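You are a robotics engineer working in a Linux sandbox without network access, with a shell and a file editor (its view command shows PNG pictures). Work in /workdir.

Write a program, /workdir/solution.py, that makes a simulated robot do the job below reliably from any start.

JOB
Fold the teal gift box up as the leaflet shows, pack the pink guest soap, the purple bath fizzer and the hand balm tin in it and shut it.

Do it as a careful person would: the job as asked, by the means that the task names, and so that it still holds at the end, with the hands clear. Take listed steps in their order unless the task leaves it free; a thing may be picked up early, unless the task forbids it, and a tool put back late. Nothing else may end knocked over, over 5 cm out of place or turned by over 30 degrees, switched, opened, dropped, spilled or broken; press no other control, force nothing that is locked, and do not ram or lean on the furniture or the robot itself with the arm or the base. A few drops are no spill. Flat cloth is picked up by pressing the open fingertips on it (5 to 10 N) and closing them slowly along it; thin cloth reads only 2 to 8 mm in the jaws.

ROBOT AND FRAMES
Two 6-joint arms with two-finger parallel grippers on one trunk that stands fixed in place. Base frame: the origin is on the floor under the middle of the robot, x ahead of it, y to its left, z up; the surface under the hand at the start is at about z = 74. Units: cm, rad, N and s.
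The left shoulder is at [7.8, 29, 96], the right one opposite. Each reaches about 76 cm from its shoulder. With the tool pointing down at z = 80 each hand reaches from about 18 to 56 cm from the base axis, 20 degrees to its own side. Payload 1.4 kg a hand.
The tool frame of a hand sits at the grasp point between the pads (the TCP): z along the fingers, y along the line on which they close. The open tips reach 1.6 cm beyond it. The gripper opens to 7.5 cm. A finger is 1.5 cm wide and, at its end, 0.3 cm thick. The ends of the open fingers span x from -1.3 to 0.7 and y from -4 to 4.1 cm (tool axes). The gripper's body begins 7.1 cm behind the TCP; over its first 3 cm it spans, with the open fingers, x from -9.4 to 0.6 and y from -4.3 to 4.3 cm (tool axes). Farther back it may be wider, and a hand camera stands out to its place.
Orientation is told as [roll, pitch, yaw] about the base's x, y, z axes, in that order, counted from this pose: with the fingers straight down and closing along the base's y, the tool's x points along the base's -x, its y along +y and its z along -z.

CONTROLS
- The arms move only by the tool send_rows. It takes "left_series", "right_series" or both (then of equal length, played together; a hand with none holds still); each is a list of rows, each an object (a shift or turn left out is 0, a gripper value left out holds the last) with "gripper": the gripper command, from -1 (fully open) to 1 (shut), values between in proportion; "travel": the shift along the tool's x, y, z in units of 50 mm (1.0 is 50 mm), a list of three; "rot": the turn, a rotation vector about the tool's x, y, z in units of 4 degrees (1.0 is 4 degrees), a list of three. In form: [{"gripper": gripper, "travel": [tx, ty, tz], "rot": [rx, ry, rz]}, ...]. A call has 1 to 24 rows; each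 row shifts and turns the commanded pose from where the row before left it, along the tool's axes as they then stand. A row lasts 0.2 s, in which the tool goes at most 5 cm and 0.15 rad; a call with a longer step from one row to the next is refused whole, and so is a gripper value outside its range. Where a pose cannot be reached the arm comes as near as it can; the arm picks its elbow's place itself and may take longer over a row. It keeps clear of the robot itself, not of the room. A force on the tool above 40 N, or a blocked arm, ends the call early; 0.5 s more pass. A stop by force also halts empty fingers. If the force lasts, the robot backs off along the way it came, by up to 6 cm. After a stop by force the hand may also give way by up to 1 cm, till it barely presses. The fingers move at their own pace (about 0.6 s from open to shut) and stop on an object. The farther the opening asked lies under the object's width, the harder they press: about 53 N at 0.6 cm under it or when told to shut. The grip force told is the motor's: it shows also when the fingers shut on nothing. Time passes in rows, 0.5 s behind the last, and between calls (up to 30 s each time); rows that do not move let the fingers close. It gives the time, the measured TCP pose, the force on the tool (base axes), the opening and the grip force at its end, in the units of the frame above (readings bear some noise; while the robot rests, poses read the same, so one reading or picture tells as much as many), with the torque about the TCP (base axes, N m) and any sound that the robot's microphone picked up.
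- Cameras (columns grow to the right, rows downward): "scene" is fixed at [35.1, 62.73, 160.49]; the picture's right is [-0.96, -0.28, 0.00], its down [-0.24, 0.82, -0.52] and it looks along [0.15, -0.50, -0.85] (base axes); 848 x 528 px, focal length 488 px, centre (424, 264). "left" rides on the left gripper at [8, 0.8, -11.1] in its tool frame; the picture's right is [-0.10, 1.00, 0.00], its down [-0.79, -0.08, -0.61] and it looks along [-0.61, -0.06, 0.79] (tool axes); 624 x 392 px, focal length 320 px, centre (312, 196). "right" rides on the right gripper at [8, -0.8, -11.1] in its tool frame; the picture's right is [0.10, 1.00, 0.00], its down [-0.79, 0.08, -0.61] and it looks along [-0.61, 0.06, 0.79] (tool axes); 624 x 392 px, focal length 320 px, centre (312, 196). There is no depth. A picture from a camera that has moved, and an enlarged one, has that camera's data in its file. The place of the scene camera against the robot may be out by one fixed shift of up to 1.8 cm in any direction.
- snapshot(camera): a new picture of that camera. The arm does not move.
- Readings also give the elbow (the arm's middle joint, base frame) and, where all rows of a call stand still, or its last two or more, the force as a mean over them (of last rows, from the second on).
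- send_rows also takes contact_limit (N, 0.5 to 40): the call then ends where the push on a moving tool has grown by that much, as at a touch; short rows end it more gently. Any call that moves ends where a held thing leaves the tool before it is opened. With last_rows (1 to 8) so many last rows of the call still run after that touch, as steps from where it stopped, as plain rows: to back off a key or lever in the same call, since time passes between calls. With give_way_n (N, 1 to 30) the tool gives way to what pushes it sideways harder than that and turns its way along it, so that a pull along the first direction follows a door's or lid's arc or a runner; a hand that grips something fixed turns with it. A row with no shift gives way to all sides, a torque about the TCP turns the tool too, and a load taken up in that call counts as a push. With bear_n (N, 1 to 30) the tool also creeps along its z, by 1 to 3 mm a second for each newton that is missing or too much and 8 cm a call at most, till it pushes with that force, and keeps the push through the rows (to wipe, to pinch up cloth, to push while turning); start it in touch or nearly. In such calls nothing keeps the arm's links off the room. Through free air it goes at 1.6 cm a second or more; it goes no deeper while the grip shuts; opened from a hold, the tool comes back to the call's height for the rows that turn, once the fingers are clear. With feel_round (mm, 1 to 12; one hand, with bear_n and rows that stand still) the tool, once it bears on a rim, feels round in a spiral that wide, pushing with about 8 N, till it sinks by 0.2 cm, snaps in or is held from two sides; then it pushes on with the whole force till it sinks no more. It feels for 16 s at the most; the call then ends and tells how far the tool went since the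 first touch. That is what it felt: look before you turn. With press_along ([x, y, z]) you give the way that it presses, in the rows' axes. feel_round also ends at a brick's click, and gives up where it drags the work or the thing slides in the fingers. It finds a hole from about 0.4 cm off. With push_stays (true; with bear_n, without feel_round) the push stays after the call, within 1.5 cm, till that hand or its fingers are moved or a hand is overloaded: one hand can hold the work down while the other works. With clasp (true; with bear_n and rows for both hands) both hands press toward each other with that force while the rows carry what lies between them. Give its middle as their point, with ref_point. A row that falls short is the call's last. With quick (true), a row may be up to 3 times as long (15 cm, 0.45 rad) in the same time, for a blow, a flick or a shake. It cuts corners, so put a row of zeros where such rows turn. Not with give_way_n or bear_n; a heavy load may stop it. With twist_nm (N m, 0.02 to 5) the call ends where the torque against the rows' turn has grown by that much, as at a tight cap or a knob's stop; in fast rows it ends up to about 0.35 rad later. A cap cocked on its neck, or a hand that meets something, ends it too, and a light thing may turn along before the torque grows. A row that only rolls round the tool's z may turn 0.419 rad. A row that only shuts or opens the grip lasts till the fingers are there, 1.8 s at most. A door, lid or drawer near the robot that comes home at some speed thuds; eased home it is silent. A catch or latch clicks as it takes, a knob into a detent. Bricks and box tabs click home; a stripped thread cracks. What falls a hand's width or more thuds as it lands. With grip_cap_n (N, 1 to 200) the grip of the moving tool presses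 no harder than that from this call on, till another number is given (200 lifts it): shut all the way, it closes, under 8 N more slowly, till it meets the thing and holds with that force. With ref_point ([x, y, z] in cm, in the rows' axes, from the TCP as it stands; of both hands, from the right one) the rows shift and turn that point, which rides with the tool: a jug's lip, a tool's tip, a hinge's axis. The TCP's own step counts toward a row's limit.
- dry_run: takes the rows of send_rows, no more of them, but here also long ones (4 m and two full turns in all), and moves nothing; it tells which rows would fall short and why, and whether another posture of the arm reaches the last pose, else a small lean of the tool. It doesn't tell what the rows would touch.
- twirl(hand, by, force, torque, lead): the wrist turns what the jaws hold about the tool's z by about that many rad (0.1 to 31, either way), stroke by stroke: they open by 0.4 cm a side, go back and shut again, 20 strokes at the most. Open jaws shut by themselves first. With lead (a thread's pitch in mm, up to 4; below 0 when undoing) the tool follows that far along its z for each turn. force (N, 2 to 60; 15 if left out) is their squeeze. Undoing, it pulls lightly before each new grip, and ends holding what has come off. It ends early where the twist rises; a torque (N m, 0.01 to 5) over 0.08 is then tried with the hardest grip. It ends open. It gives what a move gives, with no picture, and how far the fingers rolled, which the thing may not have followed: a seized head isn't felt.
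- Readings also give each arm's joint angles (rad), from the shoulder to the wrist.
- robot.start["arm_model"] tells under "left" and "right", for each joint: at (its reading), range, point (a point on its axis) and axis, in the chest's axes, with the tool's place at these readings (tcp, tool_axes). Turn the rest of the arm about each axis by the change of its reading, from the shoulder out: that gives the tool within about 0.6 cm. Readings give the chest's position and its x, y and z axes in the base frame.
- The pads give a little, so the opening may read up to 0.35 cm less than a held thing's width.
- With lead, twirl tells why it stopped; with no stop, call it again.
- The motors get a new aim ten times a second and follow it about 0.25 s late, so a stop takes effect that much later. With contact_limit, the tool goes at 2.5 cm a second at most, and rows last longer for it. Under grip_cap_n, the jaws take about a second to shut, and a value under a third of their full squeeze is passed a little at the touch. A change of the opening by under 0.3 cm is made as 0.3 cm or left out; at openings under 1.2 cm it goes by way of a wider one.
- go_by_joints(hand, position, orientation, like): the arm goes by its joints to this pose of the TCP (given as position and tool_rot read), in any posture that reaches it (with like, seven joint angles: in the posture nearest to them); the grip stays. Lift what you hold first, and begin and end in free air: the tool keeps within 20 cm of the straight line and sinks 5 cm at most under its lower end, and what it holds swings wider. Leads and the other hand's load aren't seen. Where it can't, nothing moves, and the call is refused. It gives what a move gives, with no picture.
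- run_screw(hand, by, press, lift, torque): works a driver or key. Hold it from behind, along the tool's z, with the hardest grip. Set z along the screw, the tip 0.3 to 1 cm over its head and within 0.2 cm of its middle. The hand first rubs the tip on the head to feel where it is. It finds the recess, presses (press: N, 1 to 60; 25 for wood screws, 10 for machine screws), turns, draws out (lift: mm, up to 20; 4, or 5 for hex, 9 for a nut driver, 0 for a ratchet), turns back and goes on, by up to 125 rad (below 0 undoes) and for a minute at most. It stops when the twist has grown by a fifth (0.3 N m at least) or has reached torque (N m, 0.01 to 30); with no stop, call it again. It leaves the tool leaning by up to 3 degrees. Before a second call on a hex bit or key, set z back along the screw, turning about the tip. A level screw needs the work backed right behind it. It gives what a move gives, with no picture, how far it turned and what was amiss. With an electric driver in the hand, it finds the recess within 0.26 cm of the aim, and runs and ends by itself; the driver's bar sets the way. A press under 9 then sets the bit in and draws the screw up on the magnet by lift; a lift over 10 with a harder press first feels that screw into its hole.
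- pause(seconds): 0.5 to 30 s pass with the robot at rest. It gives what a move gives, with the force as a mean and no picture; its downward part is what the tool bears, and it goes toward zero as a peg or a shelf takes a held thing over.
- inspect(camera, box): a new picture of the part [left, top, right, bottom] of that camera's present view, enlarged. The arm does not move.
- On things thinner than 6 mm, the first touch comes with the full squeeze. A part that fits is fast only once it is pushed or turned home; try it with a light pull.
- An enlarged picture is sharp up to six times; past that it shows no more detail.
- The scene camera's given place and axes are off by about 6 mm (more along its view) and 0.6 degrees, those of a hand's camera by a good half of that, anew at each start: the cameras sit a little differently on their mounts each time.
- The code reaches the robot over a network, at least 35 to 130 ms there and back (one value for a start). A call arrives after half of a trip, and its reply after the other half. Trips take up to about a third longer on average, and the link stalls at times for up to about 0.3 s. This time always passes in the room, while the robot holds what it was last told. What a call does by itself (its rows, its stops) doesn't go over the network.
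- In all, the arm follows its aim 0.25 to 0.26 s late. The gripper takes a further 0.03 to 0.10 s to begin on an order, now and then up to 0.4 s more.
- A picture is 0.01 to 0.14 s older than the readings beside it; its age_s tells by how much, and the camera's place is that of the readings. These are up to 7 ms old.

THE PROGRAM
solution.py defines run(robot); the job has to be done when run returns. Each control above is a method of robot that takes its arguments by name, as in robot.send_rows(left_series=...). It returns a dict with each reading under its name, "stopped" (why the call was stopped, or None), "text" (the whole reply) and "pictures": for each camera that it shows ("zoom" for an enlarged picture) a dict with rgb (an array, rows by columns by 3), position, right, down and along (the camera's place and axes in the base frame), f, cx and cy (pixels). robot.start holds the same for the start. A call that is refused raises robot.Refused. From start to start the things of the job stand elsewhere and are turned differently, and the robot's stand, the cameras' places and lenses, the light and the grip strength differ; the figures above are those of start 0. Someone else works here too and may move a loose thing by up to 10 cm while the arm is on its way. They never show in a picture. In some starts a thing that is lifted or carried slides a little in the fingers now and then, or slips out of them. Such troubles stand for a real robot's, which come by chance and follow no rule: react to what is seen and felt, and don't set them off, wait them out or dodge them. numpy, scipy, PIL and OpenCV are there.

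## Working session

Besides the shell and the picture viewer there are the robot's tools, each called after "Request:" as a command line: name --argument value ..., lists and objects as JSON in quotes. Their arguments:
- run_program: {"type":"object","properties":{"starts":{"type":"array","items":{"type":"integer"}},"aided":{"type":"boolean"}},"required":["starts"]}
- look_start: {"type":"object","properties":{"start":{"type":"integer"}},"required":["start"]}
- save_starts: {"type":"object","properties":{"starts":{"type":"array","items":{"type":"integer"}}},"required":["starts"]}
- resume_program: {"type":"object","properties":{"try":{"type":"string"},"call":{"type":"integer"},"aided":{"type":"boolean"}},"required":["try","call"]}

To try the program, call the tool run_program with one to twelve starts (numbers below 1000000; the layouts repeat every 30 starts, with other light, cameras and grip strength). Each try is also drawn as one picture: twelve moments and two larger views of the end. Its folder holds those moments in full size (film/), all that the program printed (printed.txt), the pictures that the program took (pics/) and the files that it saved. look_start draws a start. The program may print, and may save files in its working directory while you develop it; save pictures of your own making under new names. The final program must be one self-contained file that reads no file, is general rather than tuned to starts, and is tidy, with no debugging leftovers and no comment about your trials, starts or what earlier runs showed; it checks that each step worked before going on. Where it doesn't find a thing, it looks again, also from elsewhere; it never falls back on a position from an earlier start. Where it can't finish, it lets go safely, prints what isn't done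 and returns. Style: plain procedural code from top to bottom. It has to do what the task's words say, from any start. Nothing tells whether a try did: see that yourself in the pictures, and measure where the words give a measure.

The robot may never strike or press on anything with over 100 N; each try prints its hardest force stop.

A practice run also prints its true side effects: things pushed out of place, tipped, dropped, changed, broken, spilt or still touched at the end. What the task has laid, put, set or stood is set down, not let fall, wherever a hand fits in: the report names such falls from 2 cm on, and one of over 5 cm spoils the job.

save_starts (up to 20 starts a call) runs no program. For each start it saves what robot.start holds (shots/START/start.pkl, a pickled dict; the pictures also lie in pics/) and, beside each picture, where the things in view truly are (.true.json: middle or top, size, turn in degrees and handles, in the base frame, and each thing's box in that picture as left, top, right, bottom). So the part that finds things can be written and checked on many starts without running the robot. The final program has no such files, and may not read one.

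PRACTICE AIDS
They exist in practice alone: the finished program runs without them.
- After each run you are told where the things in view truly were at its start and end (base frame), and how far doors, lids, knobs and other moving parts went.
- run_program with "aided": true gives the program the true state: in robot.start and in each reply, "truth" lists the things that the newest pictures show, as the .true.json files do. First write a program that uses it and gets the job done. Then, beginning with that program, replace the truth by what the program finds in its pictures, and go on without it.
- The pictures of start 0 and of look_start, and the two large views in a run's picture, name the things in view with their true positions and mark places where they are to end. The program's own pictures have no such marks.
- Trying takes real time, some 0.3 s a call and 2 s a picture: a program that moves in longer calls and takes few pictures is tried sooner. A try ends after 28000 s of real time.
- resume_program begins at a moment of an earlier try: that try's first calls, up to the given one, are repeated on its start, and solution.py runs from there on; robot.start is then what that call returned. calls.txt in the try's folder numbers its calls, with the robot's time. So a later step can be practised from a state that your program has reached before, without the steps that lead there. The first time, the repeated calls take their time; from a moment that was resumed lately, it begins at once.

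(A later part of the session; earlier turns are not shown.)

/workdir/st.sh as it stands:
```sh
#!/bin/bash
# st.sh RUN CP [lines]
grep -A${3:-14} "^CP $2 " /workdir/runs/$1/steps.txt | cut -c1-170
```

Request:
run_program --starts '[31,38,45,34,39,42,43,46]' --aided true

```text
start 31: the program ran to its end; ended at 186 s after 83 calls; force stops 0; side effects: none; picture: runs/072_start31/film.png
truly, at the start (base frame, cm): teal gift box middle [54.2, 24.8, 74.1], turned 31.0 degrees; pink guest soap middle [62.9, -3.1, 75.2], turned -98.0 degrees; teal gift box inside top [54.1, 25.0, 74.3], turned 31.0 degrees; purple bath fizzer middle [51.6, -2.7, 75.1], turned -151.0 degrees; hand balm tin middle [66.6, -12.1, 75.0], turned 176.0 degrees; teal gift box left back ear middle [38.1, 27.7, 74.1], turned to 0.0 degrees (shut 90.0, open 0.0); teal gift box left side middle [43.6, 18.5, 74.1], turned to 0.0 degrees (shut 90.0, open 0.0); teal gift box left lid wing middle [33.4, 37.4, 74.1], turned to 0.0 degrees (shut 90.0, open 0.0); teal gift box back wall middle [48.6, 34.1, 74.1], turned to -0.0 degrees (shut 90.0, open 0.0); teal gift box left front ear middle [49.2, 9.3, 74.1], turned to -0.0 degrees (shut 90.0, open 0.0); teal gift box lid middle [43.2, 42.9, 74.1], turned to 0.0 degrees (shut 90.0, open 0.0); teal gift box front wall middle [59.8, 15.5, 74.1], turned to -0.0 degrees (shut 90.0, open 0.0); teal gift box lid flap middle [38.2, 51.3, 74.1], turned to 0.0 degrees (shut 90.0, open 0.0); teal gift box wall top middle [61.3, 13.0, 74.1], turned to -0.0 degrees (shut 90.0, open 0.0); teal gift box right back ear middle [59.1, 40.4, 74.1], turned to 0.0 degrees (shut 90.0, open 0.0); teal gift box right lid wing middle [52.7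, 49.0, 74.1], turned to 0.0 degrees (shut 90.0, open 0.0)
truly, at the end (base frame, cm): teal gift box middle [54.2, 24.8, 74.1], turned 31.0 degrees; pink guest soap middle [62.9, -3.2, 75.2], turned -98.0 degrees; teal gift box inside top [54.1, 25.0, 74.3], turned 31.0 degrees; purple bath fizzer middle [44.6, -37.4, 75.1], turned -167.0 degrees; hand balm tin middle [66.6, -12.1, 75.0], turned 176.0 degrees; teal gift box left lid wing middle [33.4, 37.4, 74.1], turned to 0.0 degrees (shut 90.0, open 0.0); teal gift box left back ear middle [38.1, 27.7, 74.1], turned to 0.0 degrees (shut 90.0, open 0.0); teal gift box lid middle [43.2, 42.9, 74.1], turned to 0.0 degrees (shut 90.0, open 0.0); teal gift box lid flap middle [38.2, 51.3, 74.1], turned to 0.0 degrees (shut 90.0, open 0.0); teal gift box back wall middle [48.6, 34.1, 74.1], turned to -0.0 degrees (shut 90.0, open 0.0); teal gift box left side middle [43.6, 18.5, 74.1], turned to 0.0 degrees (shut 90.0, open 0.0); teal gift box right lid wing middle [52.7, 49.0, 74.1], turned to 0.0 degrees (shut 90.0, open 0.0); teal gift box left front ear middle [49.2, 9.3, 74.1], turned to -0.0 degrees (shut 90.0, open 0.0); teal gift box right back ear middle [59.1, 40.4, 74.1], turned to 0.0 degrees (shut 90.0, open 0.0); teal gift box right side middle [64.7, 31.2, 74.1], turned to 0.0 degrees (shut 90.0, open 0.0); teal gift box front wall middle [59.8, 15.5, 74.1], turned to -0.0 degrees (shut 90.0, open 0.0)
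truly, parts that move: teal gift box left back ear turns from 90 (shut) to 0 (open) degrees: 0 at the start, 0 to 0 on the way, 0 at the end; teal gift box left side turns from 90 (shut) to 0 (open) degrees: 0 at the start, 0 to 0 on the way, 0 at the end; teal gift box left lid wing turns from 90 (shut) to 0 (open) degrees: 0 at the start, 0 to 0 on the way, 0 at the end; teal gift box back wall turns from 90 (shut) to 0 (open) degrees: -0 at the start, -0 to -0 on the way, -0 at the end; teal gift box left front ear turns from 90 (shut) to 0 (open) degrees: -0 at the start, -0 to -0 on the way, -0 at the end; teal gift box lid turns from 90 (shut) to 0 (open) degrees: 0 at the start, 0 to 0 on the way, 0 at the end; teal gift box front wall turns from 90 (shut) to 0 (open) degrees: -0 at the start, -0 to -0 on the way, -0 at the end; teal gift box lid flap turns from 90 (shut) to 0 (open) degrees: 0 at the start, 0 to 0 on the way, 0 at the end
Stopped, since the soap didn't get to its place. Not done: making room, the side walls, the ears, the front wall, the lid's creases, packing, shutting the box.

start 38: the program ran to its end; ended at 994 s after 448 calls; force stops 1, the hardest at 40 N; side effects: none; picture: runs/072_start38/film.png
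truly, at the start (base frame, cm): teal gift box middle [53.0, 31.0, 74.1], turned 126.0 degrees; pink guest soap middle [57.4, -9.9, 75.2], turned 166.0 degrees; teal gift box inside top [52.9, 30.9, 74.3], turned 126.0 degrees; purple bath fizzer middle [33.7, -15.8, 75.1], turned -110.0 degrees; hand balm tin middle [51.2, -17.9, 75.0], turned 108.0 degrees; teal gift box lid middle [36.0, 18.5, 74.1], turned to 0.0 degrees (shut 90.0, open 0.0); teal gift box right lid wing middle [29.1, 27.4, 74.1], turned to 0.0 degrees (shut 90.0, open 0.0); teal gift box lid flap middle [28.1, 12.7, 74.1], turned to 0.0 degrees (shut 90.0, open 0.0); teal gift box back wall middle [44.3, 24.6, 74.1], turned to -0.0 degrees (shut 90.0, open 0.0); teal gift box right back ear middle [37.1, 34.6, 74.1], turned to 0.0 degrees (shut 90.0, open 0.0); teal gift box left lid wing middle [42.4, 9.3, 74.1], turned to 0.0 degrees (shut 90.0, open 0.0); teal gift box left back ear middle [51.6, 14.7, 74.1], turned to 0.0 degrees (shut 90.0, open 0.0); teal gift box right side middle [45.7, 41.0, 74.1], turned to 0.0 degrees (shut 90.0, open 0.0); teal gift box left side middle [60.3, 21.1, 74.1], turned to -0.0 degrees (shut 90.0, open 0.0); teal gift box front wall middle [61.8, 37.4, 74.1], turned to -0.0 degrees (shut 90.0, open 0.0); teal gift box right front ear middle [54.4, 47.3, 74.1], turned to -0.0 degrees (shut 90.0, open 0.0)
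truly, at the end (base frame, cm): teal gift box middle [39.6, -5.1, 74.1], turned -17.0 degrees; pink guest soap middle [53.5, -37.7, 75.2], turned 180.0 degrees; teal gift box inside top [39.6, -4.9, 74.3], turned -17.0 degrees; purple bath fizzer middle [35.5, -37.7, 75.1], turned -124.0 degrees; hand balm tin middle [43.4, -37.7, 75.0], turned 99.0 degrees; teal gift box left side middle [30.3, -2.3, 76.8], turned to 89.1 degrees (shut 90.0, open 0.0); teal gift box wall top middle [37.3, -12.6, 79.5], turned to 82.1 degrees (shut 90.0, open 0.0); teal gift box inner wall middle [37.4, -12.2, 76.9], turned to 97.0 degrees (shut 90.0, open 0.0); teal gift box front wall middle [37.2, -12.9, 76.8], turned to 89.5 degrees (shut 90.0, open 0.0); teal gift box left lid wing middle [34.8, 18.1, 78.3], turned to 1.3 degrees (shut 90.0, open 0.0); teal gift box left back ear middle [35.4, 4.9, 76.8], turned to 80.1 degrees (shut 90.0, open 0.0); teal gift box lid flap middle [48.1, 23.4, 81.6], turned to 6.6 degrees (shut 90.0, open 0.0); teal gift box lid middle [45.4, 14.6, 78.1], turned to 3.2 degrees (shut 90.0, open 0.0); teal gift box right side middle [48.9, -7.8, 76.8], turned to 88.9 degrees (shut 90.0, open 0.0); teal gift box back wall middle [42.6, 5.2, 74.9], turned to 15.9 degrees (shut 90.0, open 0.0); teal gift box right back ear middle [48.5, 0.9, 76.9], turned to 80.4 degrees (shut 90.0, open 0.0)
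truly, parts that move: teal gift box lid turns from 90 (shut) to 0 (open) degrees: 0 at the start, -1.3 to 4.6 on the way, 3.2 at the end; teal gift box right lid wing turns from 90 (shut) to 0 (open) degrees: 0 at the start, 0 to 7.3 on the way, 7.3 at the end; teal gift box lid flap turns from 90 (shut) to 0 (open) degrees: 0 at the start, 0 to 32.7 on the way, 6.6 at the end; teal gift box back wall turns from 90 (shut) to 0 (open) degrees: -0 at the start, -1.6 to 15.9 on the way, 15.9 at the end; teal gift box right back ear turns from 90 (shut) to 0 (open) degrees: 0 at the start, -78.9 to 121.4 on the way, 80.4 at the end; teal gift box left lid wing turns from 90 (shut) to 0 (open) degrees: 0 at the start, 0 to 1.4 on the way, 1.3 at the end; teal gift box left back ear turns from 90 (shut) to 0 (open) degrees: 0 at the start, -78.2 to 145 on the way, 80.1 at the end; teal gift box right side turns from 90 (shut) to 0 (open) degrees: 0 at the start, 0 to 161.5 on the way, 88.9 at the end
Trouble with the tin: stopped in row 7 (right hand): the held thing left the tool; the commanded pose is now the measured one.
Trouble with starting a crease of the lid: an arm fell short of its way.
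Trouble with starting a crease of the lid: stopped in row 7 (right hand): the held thing left the tool; the commanded pose is now the measured one.
Trouble with the back wall: stopped in row 24 (right hand): the force on the tool passed its limit at 40 N (the readings are from after the stop); the commanded pose is now the measured one.
Trouble with a wing: the finger missed the card's edge.
Trouble with a wing: the finger missed the card's edge.
Trouble with a wing: the finger missed the card's edge.
Trouble with a wing: the finger missed the card's edge.
Stopped, since a wing didn't work. Not done: the lid's creases, packing, shutting the box.

start 45: the program ran to its end; ended at 813 s after 377 calls; force stops 0; side effects: none; picture: runs/072_start45/film.png
truly, at the start (base frame, cm): teal gift box middle [49.4, 32.4, 74.1], turned 151.0 degrees; pink guest soap middle [51.5, -7.3, 75.2], turned -18.0 degrees; teal gift box inside top [49.3, 32.3, 74.3], turned 151.0 degrees; purple bath fizzer middle [55.6, -17.1, 75.1], turned 145.0 degrees; hand balm tin middle [67.4, 4.8, 75.0], turned 108.0 degrees; teal gift box right lid wing middle [29.2, 19.0, 74.1], turned to 0.0 degrees (shut 90.0, open 0.0); teal gift box lid middle [39.2, 13.9, 74.1], turned to -0.0 degrees (shut 90.0, open 0.0); teal gift box right back ear middle [33.4, 28.9, 74.1], turned to 0.0 degrees (shut 90.0, open 0.0); teal gift box lid flap middle [34.4, 5.3, 74.1], turned to 0.0 degrees (shut 90.0, open 0.0); teal gift box back wall middle [44.2, 22.9, 74.1], turned to -0.0 degrees (shut 90.0, open 0.0); teal gift box left lid wing middle [48.9, 8.2, 74.1], turned to 0.0 degrees (shut 90.0, open 0.0); teal gift box right side middle [38.6, 38.4, 74.1], turned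 to 0.0 degrees (shut 90.0, open 0.0); teal gift box left back ear middle [55.0, 17.1, 74.1], turned to 0.0 degrees (shut 90.0, open 0.0); teal gift box left side middle [60.2, 26.5, 74.1], turned to -0.0 degrees (shut 90.0, open 0.0); teal gift box right front ear middle [43.8, 47.8, 74.1], turned to -0.0 degrees (shut 90.0, open 0.0); teal gift box front wall middle [54.6, 41.9, 74.1], turned to -0.0 degrees (shut 90.0, open 0.0)
truly, at the end (base frame, cm): teal gift box middle [40.0, -7.2, 74.1], turned -17.0 degrees; pink guest soap middle [36.5, -37.9, 75.2], turned -1.0 degrees; teal gift box inside top [40.1, -7.1, 74.3], turned -17.0 degrees; purple bath fizzer middle [46.4, -38.0, 75.1], turned 138.0 degrees; hand balm tin middle [53.8, -38.0, 75.0], turned 97.0 degrees; teal gift box left side middle [30.8, -4.3, 76.8], turned to 89.2 degrees (shut 90.0, open 0.0); teal gift box wall top middle [37.7, -14.7, 79.5], turned to 89.5 degrees (shut 90.0, open 0.0); teal gift box inner wall middle [37.8, -14.4, 76.8], turned to 89.7 degrees (shut 90.0, open 0.0); teal gift box front wall middle [37.6, -15.0, 76.8], turned to 89.5 degrees (shut 90.0, open 0.0); teal gift box left lid wing middle [35.7, 16.6, 74.2], turned to 1.2 degrees (shut 90.0, open 0.0); teal gift box left back ear middle [36.0, 2.8, 76.8], turned to 79.6 degrees (shut 90.0, open 0.0); teal gift box back wall middle [43.2, 3.1, 74.2], turned to 0.0 degrees (shut 90.0, open 0.0); teal gift box right side middle [49.2, -10.1, 76.8], turned to 90.0 degrees (shut 90.0, open 0.0); teal gift box lid middle [46.3, 12.9, 74.2], turned to -0.0 degrees (shut 90.0, open 0.0); teal gift box right back ear middle [49.0, -1.3, 76.8], turned to 79.8 degrees (shut 90.0, open 0.0); teal gift box lid flap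 middle [49.2, 22.3, 74.4], turned to 7.4 degrees (shut 90.0, open 0.0)
truly, parts that move: teal gift box right lid wing turns from 90 (shut) to 0 (open) degrees: 0 at the start, 0 to 7.5 on the way, 7.5 at the end; teal gift box lid turns from 90 (shut) to 0 (open) degrees: -0 at the start, -1.3 to 3 on the way, -0 at the end; teal gift box right back ear turns from 90 (shut) to 0 (open) degrees: 0 at the start, -78.9 to 120.1 on the way, 79.8 at the end; teal gift box lid flap turns from 90 (shut) to 0 (open) degrees: 0 at the start, 0 to 34.1 on the way, 7.4 at the end; teal gift box back wall turns from 90 (shut) to 0 (open) degrees: -0 at the start, -1.9 to 1.5 on the way, 0 at the end; teal gift box left lid wing turns from 90 (shut) to 0 (open) degrees: 0 at the start, 0 to 1.4 on the way, 1.2 at the end; teal gift box right side turns from 90 (shut) to 0 (open) degrees: 0 at the start, 0 to 161.4 on the way, 90 at the end; teal gift box left back ear turns from 90 (shut) to 0 (open) degrees: 0 at the start, -78.6 to 146.5 on the way, 79.6 at the end
Trouble with starting a crease of the lid: an arm fell short of its way.
Trouble with starting a crease of the lid: an arm fell short of its way.
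Trouble with starting a crease of the lid: an arm fell short of its way.
Trouble with starting a crease of the lid: an arm fell short of its way.
Stopped, since starting a crease of the lid didn't work. Not done: the lid's creases, packing, shutting the box.

start 34: the program ran to its end; ended at 918 s after 438 calls; force stops 0; side effects: none; picture: runs/072_start34/film.png
truly, at the start (base frame, cm): teal gift box middle [44.8, 10.0, 74.1], turned 21.0 degrees; pink guest soap middle [28.5, -8.1, 75.2], turned 30.0 degrees; teal gift box inside top [44.8, 10.2, 74.3], turned 21.0 degrees; purple bath fizzer middle [62.3, -15.3, 75.1], turned -79.0 degrees; hand balm tin middle [44.8, -24.2, 75.0], turned 58.0 degrees; teal gift box left side middle [33.3, 5.6, 74.1], turned to 0.0 degrees (shut 90.0, open 0.0); teal gift box left back ear middle [29.5, 15.6, 74.1], turned to 0.0 degrees (shut 90.0, open 0.0); teal gift box back wall middle [40.9, 20.1, 74.1], turned to -0.0 degrees (shut 90.0, open 0.0); teal gift box left front ear middle [37.2, -4.4, 74.1], turned to -0.0 degrees (shut 90.0, open 0.0); teal gift box left lid wing middle [26.6, 26.0, 74.1], turned to 0.0 degrees (shut 90.0, open 0.0); teal gift box lid middle [37.3, 29.7, 74.1], turned to 0.0 degrees (shut 90.0, open 0.0); teal gift box front wall middle [48.7, -0.1, 74.1], turned to -0.0 degrees (shut 90.0, open 0.0); teal gift box wall top middle [49.8, -2.9, 74.1], turned to -0.0 degrees (shut 90.0, open 0.0); teal gift box right side middle [56.3, 14.4, 74.1], turned to 0.0 degrees (shut 90.0, open 0.0); teal gift box inner wall middle [50.8, -5.7, 74.1], turned to -0.0 degrees (shut 90.0, open 0.0); teal gift box right back ear middle [52.5, 24.4, 74.1], turned to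 0.0 degrees (shut 90.0, open 0.0)
truly, at the end (base frame, cm): teal gift box left lid wing middle [31.4, -6.4, 77.2], turned to 96.0 degrees (shut 90.0, open 0.0); teal gift box left side middle [30.7, -6.9, 76.8], turned to 89.6 degrees (shut 90.0, open 0.0); teal gift box lid middle [40.3, -5.6, 79.3], turned to 93.6 degrees (shut 90.0, open 0.0); teal gift box left back ear middle [33.2, 1.1, 76.8], turned to 89.5 degrees (shut 90.0, open 0.0); teal gift box wall top middle [40.8, -14.2, 79.5], turned to 83.6 degrees (shut 90.0, open 0.0); teal gift box lid flap middle [40.7, -13.4, 76.9], turned to 86.2 degrees (shut 90.0, open 0.0); teal gift box inner wall middle [40.8, -13.8, 76.9], turned to 95.5 degrees (shut 90.0, open 0.0); teal gift box front wall middle [40.8, -14.5, 76.8], turned to 89.5 degrees (shut 90.0, open 0.0); teal gift box back wall middle [39.9, 1.9, 76.8], turned to 87.7 degrees (shut 90.0, open 0.0); teal gift box right side middle [50.0, -5.8, 76.8], turned to 89.6 degrees (shut 90.0, open 0.0)
truly, parts that move: teal gift box left side turns from 90 (shut) to 0 (open) degrees: 0 at the start, 0 to 161.4 on the way, 89.6 at the end; teal gift box left back ear turns from 90 (shut) to 0 (open) degrees: 0 at the start, -78.7 to 159.8 on the way, 89.5 at the end; teal gift box back wall turns from 90 (shut) to 0 (open) degrees: -0 at the start, -0.8 to 90.5 on the way, 87.7 at the end; teal gift box left front ear turns from 90 (shut) to 0 (open) degrees: -0 at the start, -78.7 to 150.1 on the way, 89.6 at the end; teal gift box left lid wing turns from 90 (shut) to 0 (open) degrees: 0 at the start, 0 to 172 on the way, 96 at the end; teal gift box lid turns from 90 (shut) to 0 (open) degrees: 0 at the start, -0.9 to 94 on the way, 93.6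 at the end; teal gift box front wall turns from 90 (shut) to 0 (open) degrees: -0 at the start, -1.6 to 90.5 on the way, 89.5 at the end; teal gift box wall top turns from 90 (shut) to 0 (open) degrees: -0 at the start, -0.1 to 97.1 on the way, 83.6 at the end
Trouble with a wing: wing- at 60 degrees.
The box is folded, packed and shut.

start 39: the program ran to its end; ended at 852 s after 417 calls; force stops 0; side effects: none; picture: runs/072_start39/film.png
truly, at the start (base frame, cm): teal gift box middle [48.1, 11.8, 74.1], turned 18.0 degrees; pink guest soap middle [27.8, -25.7, 75.2], turned 158.0 degrees; teal gift box inside top [48.0, 12.0, 74.3], turned 18.0 degrees; purple bath fizzer middle [37.7, -14.0, 75.1], turned -139.0 degrees; hand balm tin middle [62.2, -19.1, 75.0], turned -160.0 degrees; teal gift box left back ear middle [33.1, 18.2, 74.1], turned to 0.0 degrees (shut 90.0, open 0.0); teal gift box left side middle [36.4, 8.0, 74.1], turned to 0.0 degrees (shut 90.0, open 0.0); teal gift box left lid wing middle [30.8, 28.7, 74.1], turned to 0.0 degrees (shut 90.0, open 0.0); teal gift box back wall middle [44.7, 22.1, 74.1], turned to -0.0 degrees (shut 90.0, open 0.0); teal gift box left front ear middle [39.7, -2.2, 74.1], turned to -0.0 degrees (shut 90.0, open 0.0); teal gift box lid middle [41.6, 31.9, 74.1], turned to 0.0 degrees (shut 90.0, open 0.0); teal gift box front wall middle [51.5, 1.5, 74.1], turned to -0.0 degrees (shut 90.0, open 0.0); teal gift box wall top middle [52.4, -1.3, 74.1], turned to -0.0 degrees (shut 90.0, open 0.0); teal gift box inner wall middle [53.3, -4.1, 74.1], turned to -0.0 degrees (shut 90.0, open 0.0); teal gift box right back ear middle [56.5, 25.8, 74.1], turned to 0.0 degrees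 (shut 90.0, open 0.0); teal gift box lid flap middle [38.5, 41.3, 74.1], turned to 0.0 degrees (shut 90.0, open 0.0)
truly, at the end (base frame, cm): teal gift box left lid wing middle [31.9, -5.6, 77.1], turned to 98.3 degrees (shut 90.0, open 0.0); teal gift box left side middle [31.2, -6.0, 76.8], turned to 89.7 degrees (shut 90.0, open 0.0); teal gift box lid middle [40.8, -5.0, 79.1], turned to 94.5 degrees (shut 90.0, open 0.0); teal gift box wall top middle [41.1, -13.6, 79.5], turned to 86.7 degrees (shut 90.0, open 0.0); teal gift box left back ear middle [33.8, 1.9, 76.8], turned to 89.5 degrees (shut 90.0, open 0.0); teal gift box inner wall middle [41.1, -13.2, 76.9], turned to 92.5 degrees (shut 90.0, open 0.0); teal gift box lid flap middle [41.1, -12.7, 76.6], turned to 85.2 degrees (shut 90.0, open 0.0); teal gift box front wall middle [41.1, -13.9, 76.8], turned to 89.5 degrees (shut 90.0, open 0.0); teal gift box back wall middle [40.6, 2.5, 76.8], turned to 87.8 degrees (shut 90.0, open 0.0); teal gift box right side middle [50.5, -5.4, 76.8], turned to 89.7 degrees (shut 90.0, open 0.0)
truly, parts that move: teal gift box left back ear turns from 90 (shut) to 0 (open) degrees: 0 at the start, -78.2 to 158.7 on the way, 89.5 at the end; teal gift box left side turns from 90 (shut) to 0 (open) degrees: 0 at the start, 0 to 161.3 on the way, 89.7 at the end; teal gift box left lid wing turns from 90 (shut) to 0 (open) degrees: 0 at the start, 0 to 172 on the way, 98.3 at the end; teal gift box back wall turns from 90 (shut) to 0 (open) degrees: -0 at the start, -2.3 to 90.5 on the way, 87.8 at the end; teal gift box left front ear turns from 90 (shut) to 0 (open) degrees: -0 at the start, -78.3 to 148 on the way, 89.6 at the end; teal gift box lid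 turns from 90 (shut) to 0 (open) degrees: 0 at the start, -0.7 to 94.6 on the way, 94.5 at the end; teal gift box front wall turns from 90 (shut) to 0 (open) degrees: -0 at the start, -1.2 to 90.9 on the way, 89.5 at the end; teal gift box wall top turns from 90 (shut) to 0 (open) degrees: -0 at the start, -0.1 to 97 on the way, 86.7 at the end
The box is folded, packed and shut.

start 42: the program ran to its end; ended at 931 s after 453 calls; force stops 0; side effects: none; picture: runs/072_start42/film.png
truly, at the start (base frame, cm): teal gift box middle [46.6, 1.7, 74.1], turned 16.0 degrees; pink guest soap middle [33.2, -24.7, 75.2], turned 127.0 degrees; teal gift box inside top [46.6, 1.8, 74.3], turned 16.0 degrees; purple bath fizzer middle [53.7, -24.5, 75.1], turned 91.0 degrees; hand balm tin middle [66.7, -18.0, 75.0], turned -74.0 degrees; teal gift box left back ear middle [31.9, 8.7, 74.1], turned to 0.0 degrees (shut 90.0, open 0.0); teal gift box left side middle [34.7, -1.7, 74.1], turned to 0.0 degrees (shut 90.0, open 0.0); teal gift box left lid wing middle [30.0, 19.3, 74.1], turned to 0.0 degrees (shut 90.0, open 0.0); teal gift box left front ear middle [37.6, -12.0, 74.1], turned to -0.0 degrees (shut 90.0, open 0.0); teal gift box back wall middle [43.7, 12.1, 74.1], turned to -0.0 degrees (shut 90.0, open 0.0); teal gift box lid middle [40.9, 22.0, 74.1], turned to 0.0 degrees (shut 90.0, open 0.0); teal gift box inner wall middle [51.1, -14.5, 74.1], turned to -0.0 degrees (shut 90.0, open 0.0); teal gift box wall top middle [50.3, -11.6, 74.1], turned to -0.0 degrees (shut 90.0, open 0.0); teal gift box front wall middle [49.5, -8.8, 74.1], turned to -0.0 degrees (shut 90.0, open 0.0); teal gift box lid flap middle [38.3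, 31.5, 74.1], turned to 0.0 degrees (shut 90.0, open 0.0); teal gift box right back ear middle [55.5, 15.3, 74.1], turned to 0.0 degrees (shut 90.0, open 0.0)
truly, at the end (base frame, cm): teal gift box left lid wing middle [31.1, -6.1, 77.1], turned to 95.3 degrees (shut 90.0, open 0.0); teal gift box left side middle [30.5, -6.6, 76.8], turned to 89.7 degrees (shut 90.0, open 0.0); teal gift box lid middle [40.1, -5.5, 79.1], turned to 94.6 degrees (shut 90.0, open 0.0); teal gift box left back ear middle [33.1, 1.3, 76.8], turned to 89.7 degrees (shut 90.0, open 0.0); teal gift box wall top middle [40.4, -14.1, 79.5], turned to 86.1 degrees (shut 90.0, open 0.0); teal gift box inner wall middle [40.4, -13.7, 76.9], turned to 93.1 degrees (shut 90.0, open 0.0); teal gift box lid flap middle [40.4, -13.2, 76.6], turned to 85.2 degrees (shut 90.0, open 0.0); teal gift box front wall middle [40.5, -14.4, 76.8], turned to 89.5 degrees (shut 90.0, open 0.0); teal gift box back wall middle [39.8, 2.0, 76.8], turned to 87.8 degrees (shut 90.0, open 0.0); teal gift box right side middle [49.8, -5.8, 76.8], turned to 89.7 degrees (shut 90.0, open 0.0)
truly, parts that move: teal gift box left back ear turns from 90 (shut) to 0 (open) degrees: 0 at the start, -78.9 to 159.1 on the way, 89.7 at the end; teal gift box left side turns from 90 (shut) to 0 (open) degrees: 0 at the start, 0 to 161.8 on the way, 89.7 at the end; teal gift box left lid wing turns from 90 (shut) to 0 (open) degrees: 0 at the start, 0 to 172 on the way, 95.3 at the end; teal gift box left front ear turns from 90 (shut) to 0 (open) degrees: -0 at the start, -78.9 to 149.3 on the way, 89.6 at the end; teal gift box back wall turns from 90 (shut) to 0 (open) degrees: -0 at the start, -2.1 to 90.5 on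 the way, 87.8 at the end; teal gift box lid turns from 90 (shut) to 0 (open) degrees: 0 at the start, -0.8 to 94.6 on the way, 94.6 at the end; teal gift box inner wall turns from 90 (shut) to 0 (open) degrees: -0 at the start, -0 to 104.8 on the way, 93.1 at the end; teal gift box wall top turns from 90 (shut) to 0 (open) degrees: -0 at the start, -0.1 to 97.3 on the way, 86.1 at the end
Trouble with the front wall: the inner wall didn't come down.
The box is folded, packed and shut.

start 43: the program ran to its end; ended at 895 s after 413 calls; force stops 0; side effects: none; picture: runs/072_start43/film.png
truly, at the start (base frame, cm): teal gift box middle [42.8, 32.4, 74.1], turned 39.0 degrees; pink guest soap middle [40.3, -8.2, 75.2], turned -120.0 degrees; teal gift box inside top [42.7, 32.5, 74.3], turned 39.0 degrees; purple bath fizzer middle [63.1, -13.6, 75.1], turned 83.0 degrees; hand balm tin middle [28.6, 9.5, 75.0], turned 166.0 degrees; teal gift box left side middle [33.2, 24.6, 74.1], turned to 0.0 degrees (shut 90.0, open 0.0); teal gift box left back ear middle [26.5, 32.9, 74.1], turned to 0.0 degrees (shut 90.0, open 0.0); teal gift box left front ear middle [40.0, 16.3, 74.1], turned to -0.0 degrees (shut 90.0, open 0.0); teal gift box back wall middle [36.0, 40.8, 74.1], turned to -0.0 degrees (shut 90.0, open 0.0); teal gift box left lid wing middle [20.5, 41.9, 74.1], turned to 0.0 degrees (shut 90.0, open 0.0); teal gift box front wall middle [49.6, 23.9, 74.1], turned to -0.0 degrees (shut 90.0, open 0.0); teal gift box wall top middle [51.5, 21.6, 74.1], turned to -0.0 degrees (shut 90.0, open 0.0); teal gift box lid middle [29.5, 48.8, 74.1], turned to 0.0 degrees (shut 90.0, open 0.0); teal gift box inner wall middle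 [53.3, 19.3, 74.1], turned to -0.0 degrees (shut 90.0, open 0.0); teal gift box right side middle [52.3, 40.1, 74.1], turned to 0.0 degrees (shut 90.0, open 0.0); teal gift box right back ear middle [45.5, 48.5, 74.1], turned to 0.0 degrees (shut 90.0, open 0.0)
truly, at the end (base frame, cm): teal gift box left lid wing middle [31.1, -6.1, 77.1], turned to 98.2 degrees (shut 90.0, open 0.0); teal gift box left side middle [30.4, -6.6, 76.8], turned to 89.7 degrees (shut 90.0, open 0.0); teal gift box lid middle [40.0, -5.5, 79.2], turned to 94.3 degrees (shut 90.0, open 0.0); teal gift box left back ear middle [33.0, 1.4, 76.8], turned to 89.5 degrees (shut 90.0, open 0.0); teal gift box wall top middle [40.4, -14.0, 79.5], turned to 84.5 degrees (shut 90.0, open 0.0); teal gift box inner wall middle [40.4, -13.6, 76.9], turned to 94.7 degrees (shut 90.0, open 0.0); teal gift box lid flap middle [40.4, -13.2, 76.7], turned to 85.5 degrees (shut 90.0, open 0.0); teal gift box front wall middle [40.4, -14.4, 76.8], turned to 89.5 degrees (shut 90.0, open 0.0); teal gift box back wall middle [39.7, 2.1, 76.8], turned to 87.8 degrees (shut 90.0, open 0.0); teal gift box right side middle [49.7, -5.8, 76.8], turned to 89.7 degrees (shut 90.0, open 0.0)
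truly, parts that move: teal gift box left side turns from 90 (shut) to 0 (open) degrees: 0 at the start, 0 to 161.2 on the way, 89.7 at the end; teal gift box left back ear turns from 90 (shut) to 0 (open) degrees: 0 at the start, -78.2 to 156.6 on the way, 89.5 at the end; teal gift box left front ear turns from 90 (shut) to 0 (open) degrees: -0 at the start, -78.3 to 155 on the way, 89.6 at the end; teal gift box back wall turns from 90 (shut) to 0 (open) degrees: -0 at the start, -0.8 to 90.5 on the way, 87.8 at the end; teal gift box left lid wing turns from 90 (shut) to 0 (open) degrees: 0 at the start, 0 to 172 on the way, 98.2 at the end; teal gift box front wall turns from 90 (shut) to 0 (open) degrees: -0 at the start, -0.9 to 90.6 on the way, 89.5 at the end; teal gift box wall top turns from 90 (shut) to 0 (open) degrees: -0 at the start, -0.1 to 96.8 on the way, 84.5 at the end; teal gift box lid turns from 90 (shut) to 0 (open) degrees: 0 at the start, -0.7 to 94.6 on the way, 94.3 at the end
The box is folded, packed and shut.

start 46: the program ran to its end; ended at 906 s after 436 calls; force stops 0; side effects: none; picture: runs/072_start46/film.png
truly, at the start (base frame, cm): teal gift box middle [44.9, 20.9, 74.1], turned 16.0 degrees; pink guest soap middle [25.9, -15.4, 75.2], turned 178.0 degrees; teal gift box inside top [44.9, 21.1, 74.3], turned 16.0 degrees; purple bath fizzer middle [47.8, -22.4, 75.1], turned -103.0 degrees; hand balm tin middle [46.6, -5.8, 75.0], turned 58.0 degrees; teal gift box left side middle [33.1, 17.6, 74.1], turned to 0.0 degrees (shut 90.0, open 0.0); teal gift box left back ear middle [30.2, 27.9, 74.1], turned to 0.0 degrees (shut 90.0, open 0.0); teal gift box left front ear middle [36.0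, 7.2, 74.1], turned to -0.0 degrees (shut 90.0, open 0.0); teal gift box back wall middle [42.0, 31.3, 74.1], turned to -0.0 degrees (shut 90.0, open 0.0); teal gift box inner wall middle [49.4, 4.8, 74.1], turned to -0.0 degrees (shut 90.0, open 0.0); teal gift box left lid wing middle [28.3, 38.5, 74.1], turned to 0.0 degrees (shut 90.0, open 0.0); teal gift box wall top middle [48.7, 7.6, 74.1], turned to -0.0 degrees (shut 90.0, open 0.0); teal gift box front wall middle [47.8, 10.5, 74.1], turned to -0.0 degrees (shut 90.0, open 0.0); teal gift box lid middle [39.2, 41.2, 74.1], turned to 0.0 degrees (shut 90.0, open 0.0); teal gift box right side middle [56.8, 24.2, 74.1], turned to 0.0 degrees (shut 90.0, open 0.0); teal gift box right back ear middle [53.9, 34.6, 74.1], turned to 0.0 degrees (shut 90.0, open 0.0)
truly, at the end (base frame, cm): teal gift box left lid wing middle [31.9, -6.0, 77.1], turned to 98.3 degrees (shut 90.0, open 0.0); teal gift box left side middle [31.1, -6.5, 76.8], turned to 89.7 degrees (shut 90.0, open 0.0); teal gift box lid middle [40.7, -5.5, 79.1], turned to 94.5 degrees (shut 90.0, open 0.0); teal gift box left back ear middle [33.8, 1.4, 76.8], turned to 89.5 degrees (shut 90.0, open 0.0); teal gift box wall top middle [41.0, -14.0, 79.5], turned to 85.9 degrees (shut 90.0, open 0.0); teal gift box inner wall middle [41.0, -13.6, 76.9], turned to 93.3 degrees (shut 90.0, open 0.0); teal gift box lid flap middle [41.0, -13.2, 76.6], turned to 85.3 degrees (shut 90.0, open 0.0); teal gift box front wall middle [41.1, -14.3, 76.8], turned to 89.5 degrees (shut 90.0, open 0.0); teal gift box back wall middle [40.5, 2.1, 76.8], turned to 87.8 degrees (shut 90.0, open 0.0); teal gift box right side middle [50.4, -5.8, 76.8], turned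 to 89.7 degrees (shut 90.0, open 0.0)
truly, parts that move: teal gift box left side turns from 90 (shut) to 0 (open) degrees: 0 at the start, 0 to 161.3 on the way, 89.7 at the end; teal gift box left back ear turns from 90 (shut) to 0 (open) degrees: 0 at the start, -78.3 to 159.5 on the way, 89.5 at the end; teal gift box left front ear turns from 90 (shut) to 0 (open) degrees: -0 at the start, -78.3 to 151.7 on the way, 89.6 at the end; teal gift box back wall turns from 90 (shut) to 0 (open) degrees: -0 at the start, -0.8 to 90.5 on the way, 87.8 at the end; teal gift box inner wall turns from 90 (shut) to 0 (open) degrees: -0 at the start, -0 to 108.1 on the way, 93.3 at the end; teal gift box left lid wing turns from 90 (shut) to 0 (open) degrees: 0 at the start, 0 to 172 on the way, 98.3 at the end; teal gift box wall top turns from 90 (shut) to 0 (open) degrees: -0 at the start, -0.1 to 97.6 on the way, 85.9 at the end; teal gift box front wall turns from 90 (shut) to 0 (open) degrees: -0 at the start, -1.2 to 90.5 on the way, 89.5 at the end
The box is folded, packed and shut.
```

```bash
cd /workdir; ./sm.sh
```

```text
== 072_start31
  box [54.1 24.7] 31 off [-0.1 -0.1 0.2] edge 34.9 4.5
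   1.0@34 !! Stopped, since the soap didn't get to its place. Not done: making room, the side walls, the ears, the front wall, the lid's creases, packing, shutt
   strokes 7 agmin 0 
== 072_start34
  box [45.7 10.3] 21 off [0.9 0.3 0.2] edge 20.8 -4.0
   5.5@276 !! Trouble with a wing: wing- at 60 degrees.
   7.1@413 !! The box is folded, packed and shut.
   strokes 1 agmin 0.92 side-=88/88 side+=92/88 be+=84/80 fe-=80/81 fe+=82/81 be-=84/83 front=91/90 back=29/29 wing-=60/56 wing-=98/96 wing+=105/100 flap=58/56 back=91/88 lid=92/94 flap=56/86
== 072_start38
  box [53.7 31.2] 127 off [0.7 0.2 0.5] edge 28.8 -3.0
   1.0@34  STOP 94.6 stopped in row 7 (right hand): the held thing left the tool
   1.0@34 !! Trouble with the tin: stopped in row 7 (right hand): the held thing left the tool
   5.2@322  MISS right 0.5 [0.98, 0.97, 0.61, 1.47, 1.57, -0.31] break_crease:6<carry_out:7
   5.2@322  STOP 709.0 right hand out of reach, approached as far as the arm can: row 9 (row 9: the arm would meet the other arm; short by 0.5 cm and 0.017 rad)
   5.2@322  SOUND 711.6 heard: thud
   5.2@322  MISS right 1.9 [0.97, 0.75, 0.73, 1.47, 1.57, -0.32] retreat:2<stand_clear:9
   5.2@322 !! Trouble with starting a crease of the lid: an arm fell short of its way.
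   5.2@322  MISS right 0.6 [0.98, 0.98, 0.61, 1.47, 1.57, -0.3] break_crease:6<carry_out:7
   5.2@322  STOP 737.7 stopped in row 7 (right hand): the held thing left the tool
   5.2@322 !! Trouble with starting a crease of the lid: stopped in row 7 (right hand): the held thing left the tool
   5.2@322  MISS right 0.5 [0.98, 0.97, 0.62, 1.47, 1.57, -0.3] break_crease:6<carry_out:7
   5.4@372  STOP 820.7 stopped in row 24 (right hand): the force on the tool passed its limit at 40 N (the readings are from after the stop)
   5.4@372 !! Trouble with the back wall: stopped in row 24 (right hand): the force on the tool passed its limit at 40 N (the readings are from after the stop)
   5.5@400 !! Trouble with a wing: the finger missed the card's edge.
   5.5@400 !! Trouble with a wing: the finger missed the card's edge.
   5.5@400 !! Trouble with a wing: the finger missed the card's edge.
   5.5@400 !! Trouble with a wing: the finger missed the card's edge.
   5.5@400 !! Stopped, since a wing didn't work. Not done: the lid's creases, packing, shutting the box.
   strokes 8 agmin 0.93 side-=88/88 side+=92/89 be+=83/81 fe-=81/81 fe+=81/81 be-=84/80 front=88/90 back=16/13 back=18/14 wing-=4/1 wing-=5/1 wing-=7/1 wing-=7/1
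== 072_start39
  box [48.2 12.2] 18 off [0.1 0.4 0.2] edge 20.4 -6.0
   7.1@390 !! The box is folded, packed and shut.
   strokes 1 agmin 0.96 side-=88/88 side+=88/85 be+=85/81 fe-=80/81 fe+=82/80 be-=85/83 front=90/90 back=28/28 wing-=100/99 wing+=103/99 flap=65/63 back=89/88 lid=92/94 flap=62/85
== 072_start42
  box [47.4 2.2] 17 off [0.8 0.5 0.7] edge 26.9 6.5
   4.2@222 !! Trouble with the front wall: the inner wall didn't come down.
   7.1@426 !! The box is folded, packed and shut.
   strokes 1 agmin 0.94 side-=90/91 side+=88/85 be+=86/81 fe-=79/81 fe+=83/81 be-=86/84 side-=90/78 front=59/56 front=92/90 back=28/29 wing-=97/95 wing+=104/100 flap=65/61 back=90/88 lid=92/95 flap=57/85
== 072_start43
  box [43.8 32.9] 40 off [1. 0.5 0.6] edge 22.4 6.5
   7.1@387 !! The box is folded, packed and shut.
   strokes 2 agmin 0.95 side-=87/88 side+=92/90 be+=84/81 fe-=81/82 fe+=81/81 be-=86/82 front=89/90 back=29/29 wing-=100/99 wing+=104/99 flap=72/67 back=88/88 lid=92/94 flap=86/86
== 072_start45
  box [49. 32.9] 152 off [-0.4 0.5 1.1] edge 30.8 -3.0
   5.2@317  MISS right 0.7 [0.96, 0.99, 0.58, 1.48, 1.57, -0.32] break_crease:6<carry_out:7
   5.2@317  STOP 712.0 right hand out of reach, approached as far as the arm can: row 9 (row 9: the arm would meet the other arm; short by 0.7 cm and 0.017 rad)
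   5.2@317  SOUND 714.2 heard: thud
   5.2@317  MISS right 1.6 [0.94, 0.78, 0.7, 1.48, 1.56, -0.34] retreat:2<stand_clear:9
   5.2@317 !! Trouble with starting a crease of the lid: an arm fell short of its way.
   5.2@317  MISS right 0.7 [0.96, 1.0, 0.57, 1.48, 1.57, -0.32] break_crease:6<carry_out:7
   5.2@317  STOP 740.5 right hand out of reach, approached as far as the arm can: row 9 (row 9: the arm would meet the other arm; short by 0.5 cm and 0.017 rad)
   5.2@317  SOUND 742.7 heard: thud
   5.2@317  MISS right 1.7 [0.94, 0.78, 0.7, 1.48, 1.56, -0.34] retreat:2<stand_clear:9
   5.2@317  MISS left 0.8 [-0.08, 0.88, 0.93, 1.5, 1.11, -1.97] retreat:2<stand_clear:9
   5.2@317 !! Trouble with starting a crease of the lid: an arm fell short of its way.
   5.2@317  MISS right 0.8 [0.95, 1.0, 0.57, 1.48, 1.57, -0.33] break_crease:6<carry_out:7
   5.2@317  STOP 771.5 right hand out of reach, approached as far as the arm can: row 9 (row 9: the arm would meet the other arm; short by 0.5 cm and 0.017 rad)
   5.2@317  SOUND 773.4 heard: thud
   5.2@317  MISS right 1.7 [0.94, 0.79, 0.68, 1.48, 1.56, -0.35] retreat:2<stand_clear:9
   5.2@317  MISS left 0.7 [-0.09, 0.87, 0.94, 1.5, 1.12, -1.97] retreat:2<stand_clear:9
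   5.2@317 !! Trouble with starting a crease of the lid: an arm fell short of its way.
   5.2@317  MISS right 0.8 [0.96, 1.0, 0.56, 1.48, 1.57, -0.33] break_crease:6<carry_out:7
   5.2@317  STOP 802.1 right hand out of reach, approached as far as the arm can: row 9 (row 9: the arm would meet the other arm; short by 0.4 cm and 0.017 rad)
   5.2@317  SOUND 803.8 heard: thud
   5.2@317  MISS right 1.9 [0.94, 0.78, 0.68, 1.48, 1.56, -0.35] retreat:2<stand_clear:9
   5.2@317 !! Trouble with starting a crease of the lid: an arm fell short of its way.
   5.2@317 !! Stopped, since starting a crease of the lid didn't work. Not done: the lid's creases, packing, shutting the box.
   strokes 10 agmin 0.98 side-=88/87 side+=89/88 be+=84/81 fe-=80/82 fe+=81/81 be-=87/80 front=87/90
== 072_start46
  box [45.2 21.3] 16 off [0.3 0.4 0.1] edge 20.3 -5.5
   7.1@409 !! The box is folded, packed and shut.
   strokes 2 agmin 0.95 side-=88/88 side+=91/88 be+=85/81 fe-=81/82 fe+=80/81 be-=88/84 front=87/90 back=29/28 wing-=101/99 wing+=102/100 flap=65/63 back=87/88 lid=92/94 flap=70/85
```

```bash
cd /workdir; grep -E "stroke|thing.* soap" runs/072_start31/steps.txt | head -9 | cut -c1-130; echo; ./st.sh 072_start38 5.2 7 | sed 's/ box/ b/'; ./st.sh 072_start38 5.3 24 | cut -c1-150; ./st.sh 072_start38 5.5 6
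```

```text
 thing36 soap (array([60.3, -3.9]), 87, 516) err [-2.6 -0.7 4.8]
 thing38 soap (array([61.6, -3.5]), 82, 980) err [-1.2 -0.3 -0.2]
 thing48 soap None err None
 stroke right [59.9 -4.5] [53.7 -12.3] lean 25
 98 stroke:6 R[-22.4 -30.8 -0.] F[-1.1 -1.1 -0.3] box[0. 0.] -0 t0 
 99 stroke:8 R[-22.8 -30.9 4.5] F[-0.6 0.3 1.6] box[0. 0.] -0 t0 
 thing53 soap (array([61. , -3.4]), 82, 962) err [-1.9 -0.2 -0.2]
 stroke right [59.9 -4.5] [53.7 -12.3] lean 25
 111 stroke:6 R[-22.7 -31. -0.1] F[-0.5 -0.8 -0.5] box[0. 0.] -0 t0 

CP 5.2 call 322 t692 starting a crease of the lid
 699 hold_down:8 L[-0. 30.9 0.4] F[-0.1 -0.7 -16.2] b[0.4 0.3] 0 t0 wing+=7
 704 pinch:3 R[-10. 5.6 3.8] F[0.6 2.5 -3.6] b[0.4 0.3] 0 t0 
 grip right 0.21
 MISS right 0.5 [0.98, 0.97, 0.61, 1.47, 1.57, -0.31] break_crease:6<carry_out:7
 STOP 709.0 right hand out of reach, approached as far as the arm can: row 9 (row 9: the arm would meet the other arm; short by 0.5 cm and 0.017 rad)
 709 break_crease:6 R[-9.7 11.8 16.3] F[0.1 0.7 0.3] b[0.4 5.2] 0 t35 lid=4 flap=33
 SOUND 711.6 heard: thud
CP 5.3 call 361 t776 starting a crease of the lid
 784 hold_down:8 L[-13. 24.2 1.4] F[3.9 -3.4 -32.9] box[0.4 0.2] 1 t0 flap=6
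 789 pinch:3 R[9.7 5.9 3.9] F[0.3 0.7 -1.2] box[0.4 0.2] 1 t0 
 grip right 0.21
 796 break_crease:6 R[9.8 5.9 3.9] F[-0.7 0. 0.2] box[0.4 0.2] 0 t2 
 799 let_go:2 R[9.8 3.5 6.4] F[-0.4 -0.8 1.4] box[0.4 0.3] 1 t0 
 look372 [38.4 -6.8] -17 ag0.95 err[-0.4 -0.2] -0.9
CP 5.4 call 372 t804 the back wall
 812 hold_down:8 L[-0.6 17.9 0.9] F[0.4 -3.5 -24.1] box[0.4 0.2] 1 t0 
 STOP 820.7 stopped in row 24 (right hand): the force on the tool passed its limit at 40 N (the readings are from after the stop); the commanded pose 
 821 fold_back:10 R[-0.1 3.1 16.2] F[0.1 -0.2 0.4] box[0.3 4.5] 1 t9 lid=5 back=10 top=82 inner=97
 824 retreat:2 L[2. 21.9 13.9] F[2.8 -3.8 -20.4] box[0.6 4.5] 1 t0 back=13
 look382 [39.8 -2.8] -17 ag0.94 err[-0.5 -0.3] -0.6 back=16/13
!! Trouble with the back wall: stopped in row 24 (right hand): the force on the tool passed its limit at 40 N (the readings are from after the stop); 
 835 pinch:3 R[-9.8 2.7 3.6] F[0.4 0.7 -1.] box[0.5 0.3] 1 t0 
 grip right 0.23
 840 drag_once:6 R[-8.8 -0.6 3.6] F[-0. -1.1 1.7] box[1.3 -3.4] -0 t0 
 842 let_go:2 R[-9.7 0.4 6.8] F[-0.2 -0.9 1.6] box[0.4 0.3] 1 t0 
 look391 [39.6 -6.6] -18 ag0.94 err[-0.4 -0.3] -0.8
 855 hold_down:8 L[-0.2 17.7 1.1] F[0.3 -3.3 -24.1] box[0.3 0.4] 1 t13 lid=2
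 868 fold_back:10 R[-0.2 -1.4 16.] F[0.2 -1.5 3.] box[0.5 2.2] 2 t14 
 869 retreat:2 R[-0.3 -3.8 20.] F[-0. -1.3 2.1] box[0.5 2.2] 2 t14 
 look400 [40.2 -4.8] -17 ag0.94 err[-0.5 -0.2] -0.7 back=18/14
CP 5.5 call 400 t875 a wing
 883 hold_down:8 R[2. 18.8 0.4] F[-0.2 0.1 -23.] box[0.5 0.2] 1 t16 back=15
CP 5.5 call 400 t875 a wing
 883 hold_down:8 R[2. 18.8 0.4] F[-0.2 0.1 -23.] box[0.5 0.2] 1 t16 back=15
 890 catch_edge:9 L[-11.5 23.7 3.6] F[0.5 -3.9 -22.4] box[0.5 0.2] 1 t16 
 892 catch_edge:13 L[-6.9 24.3 8.1] F[2.3 -3.3 -20.3] box[0.5 0.2] 1 t16 
 894 catch_edge:16 L[1.2 25.1 10.6] F[5.6 -3.9 -21.] box[0.5 0.2] 1 t16 
 898 retreat:2 R[2. 15.2 7.1] F[0.1 -0.8 1.1] box[0.5 0.1] 1 t0 
 look412 [40.2 -4.8] -17 ag0.94 err[-0.5 -0.1] -0.3 wing-=4/1
```

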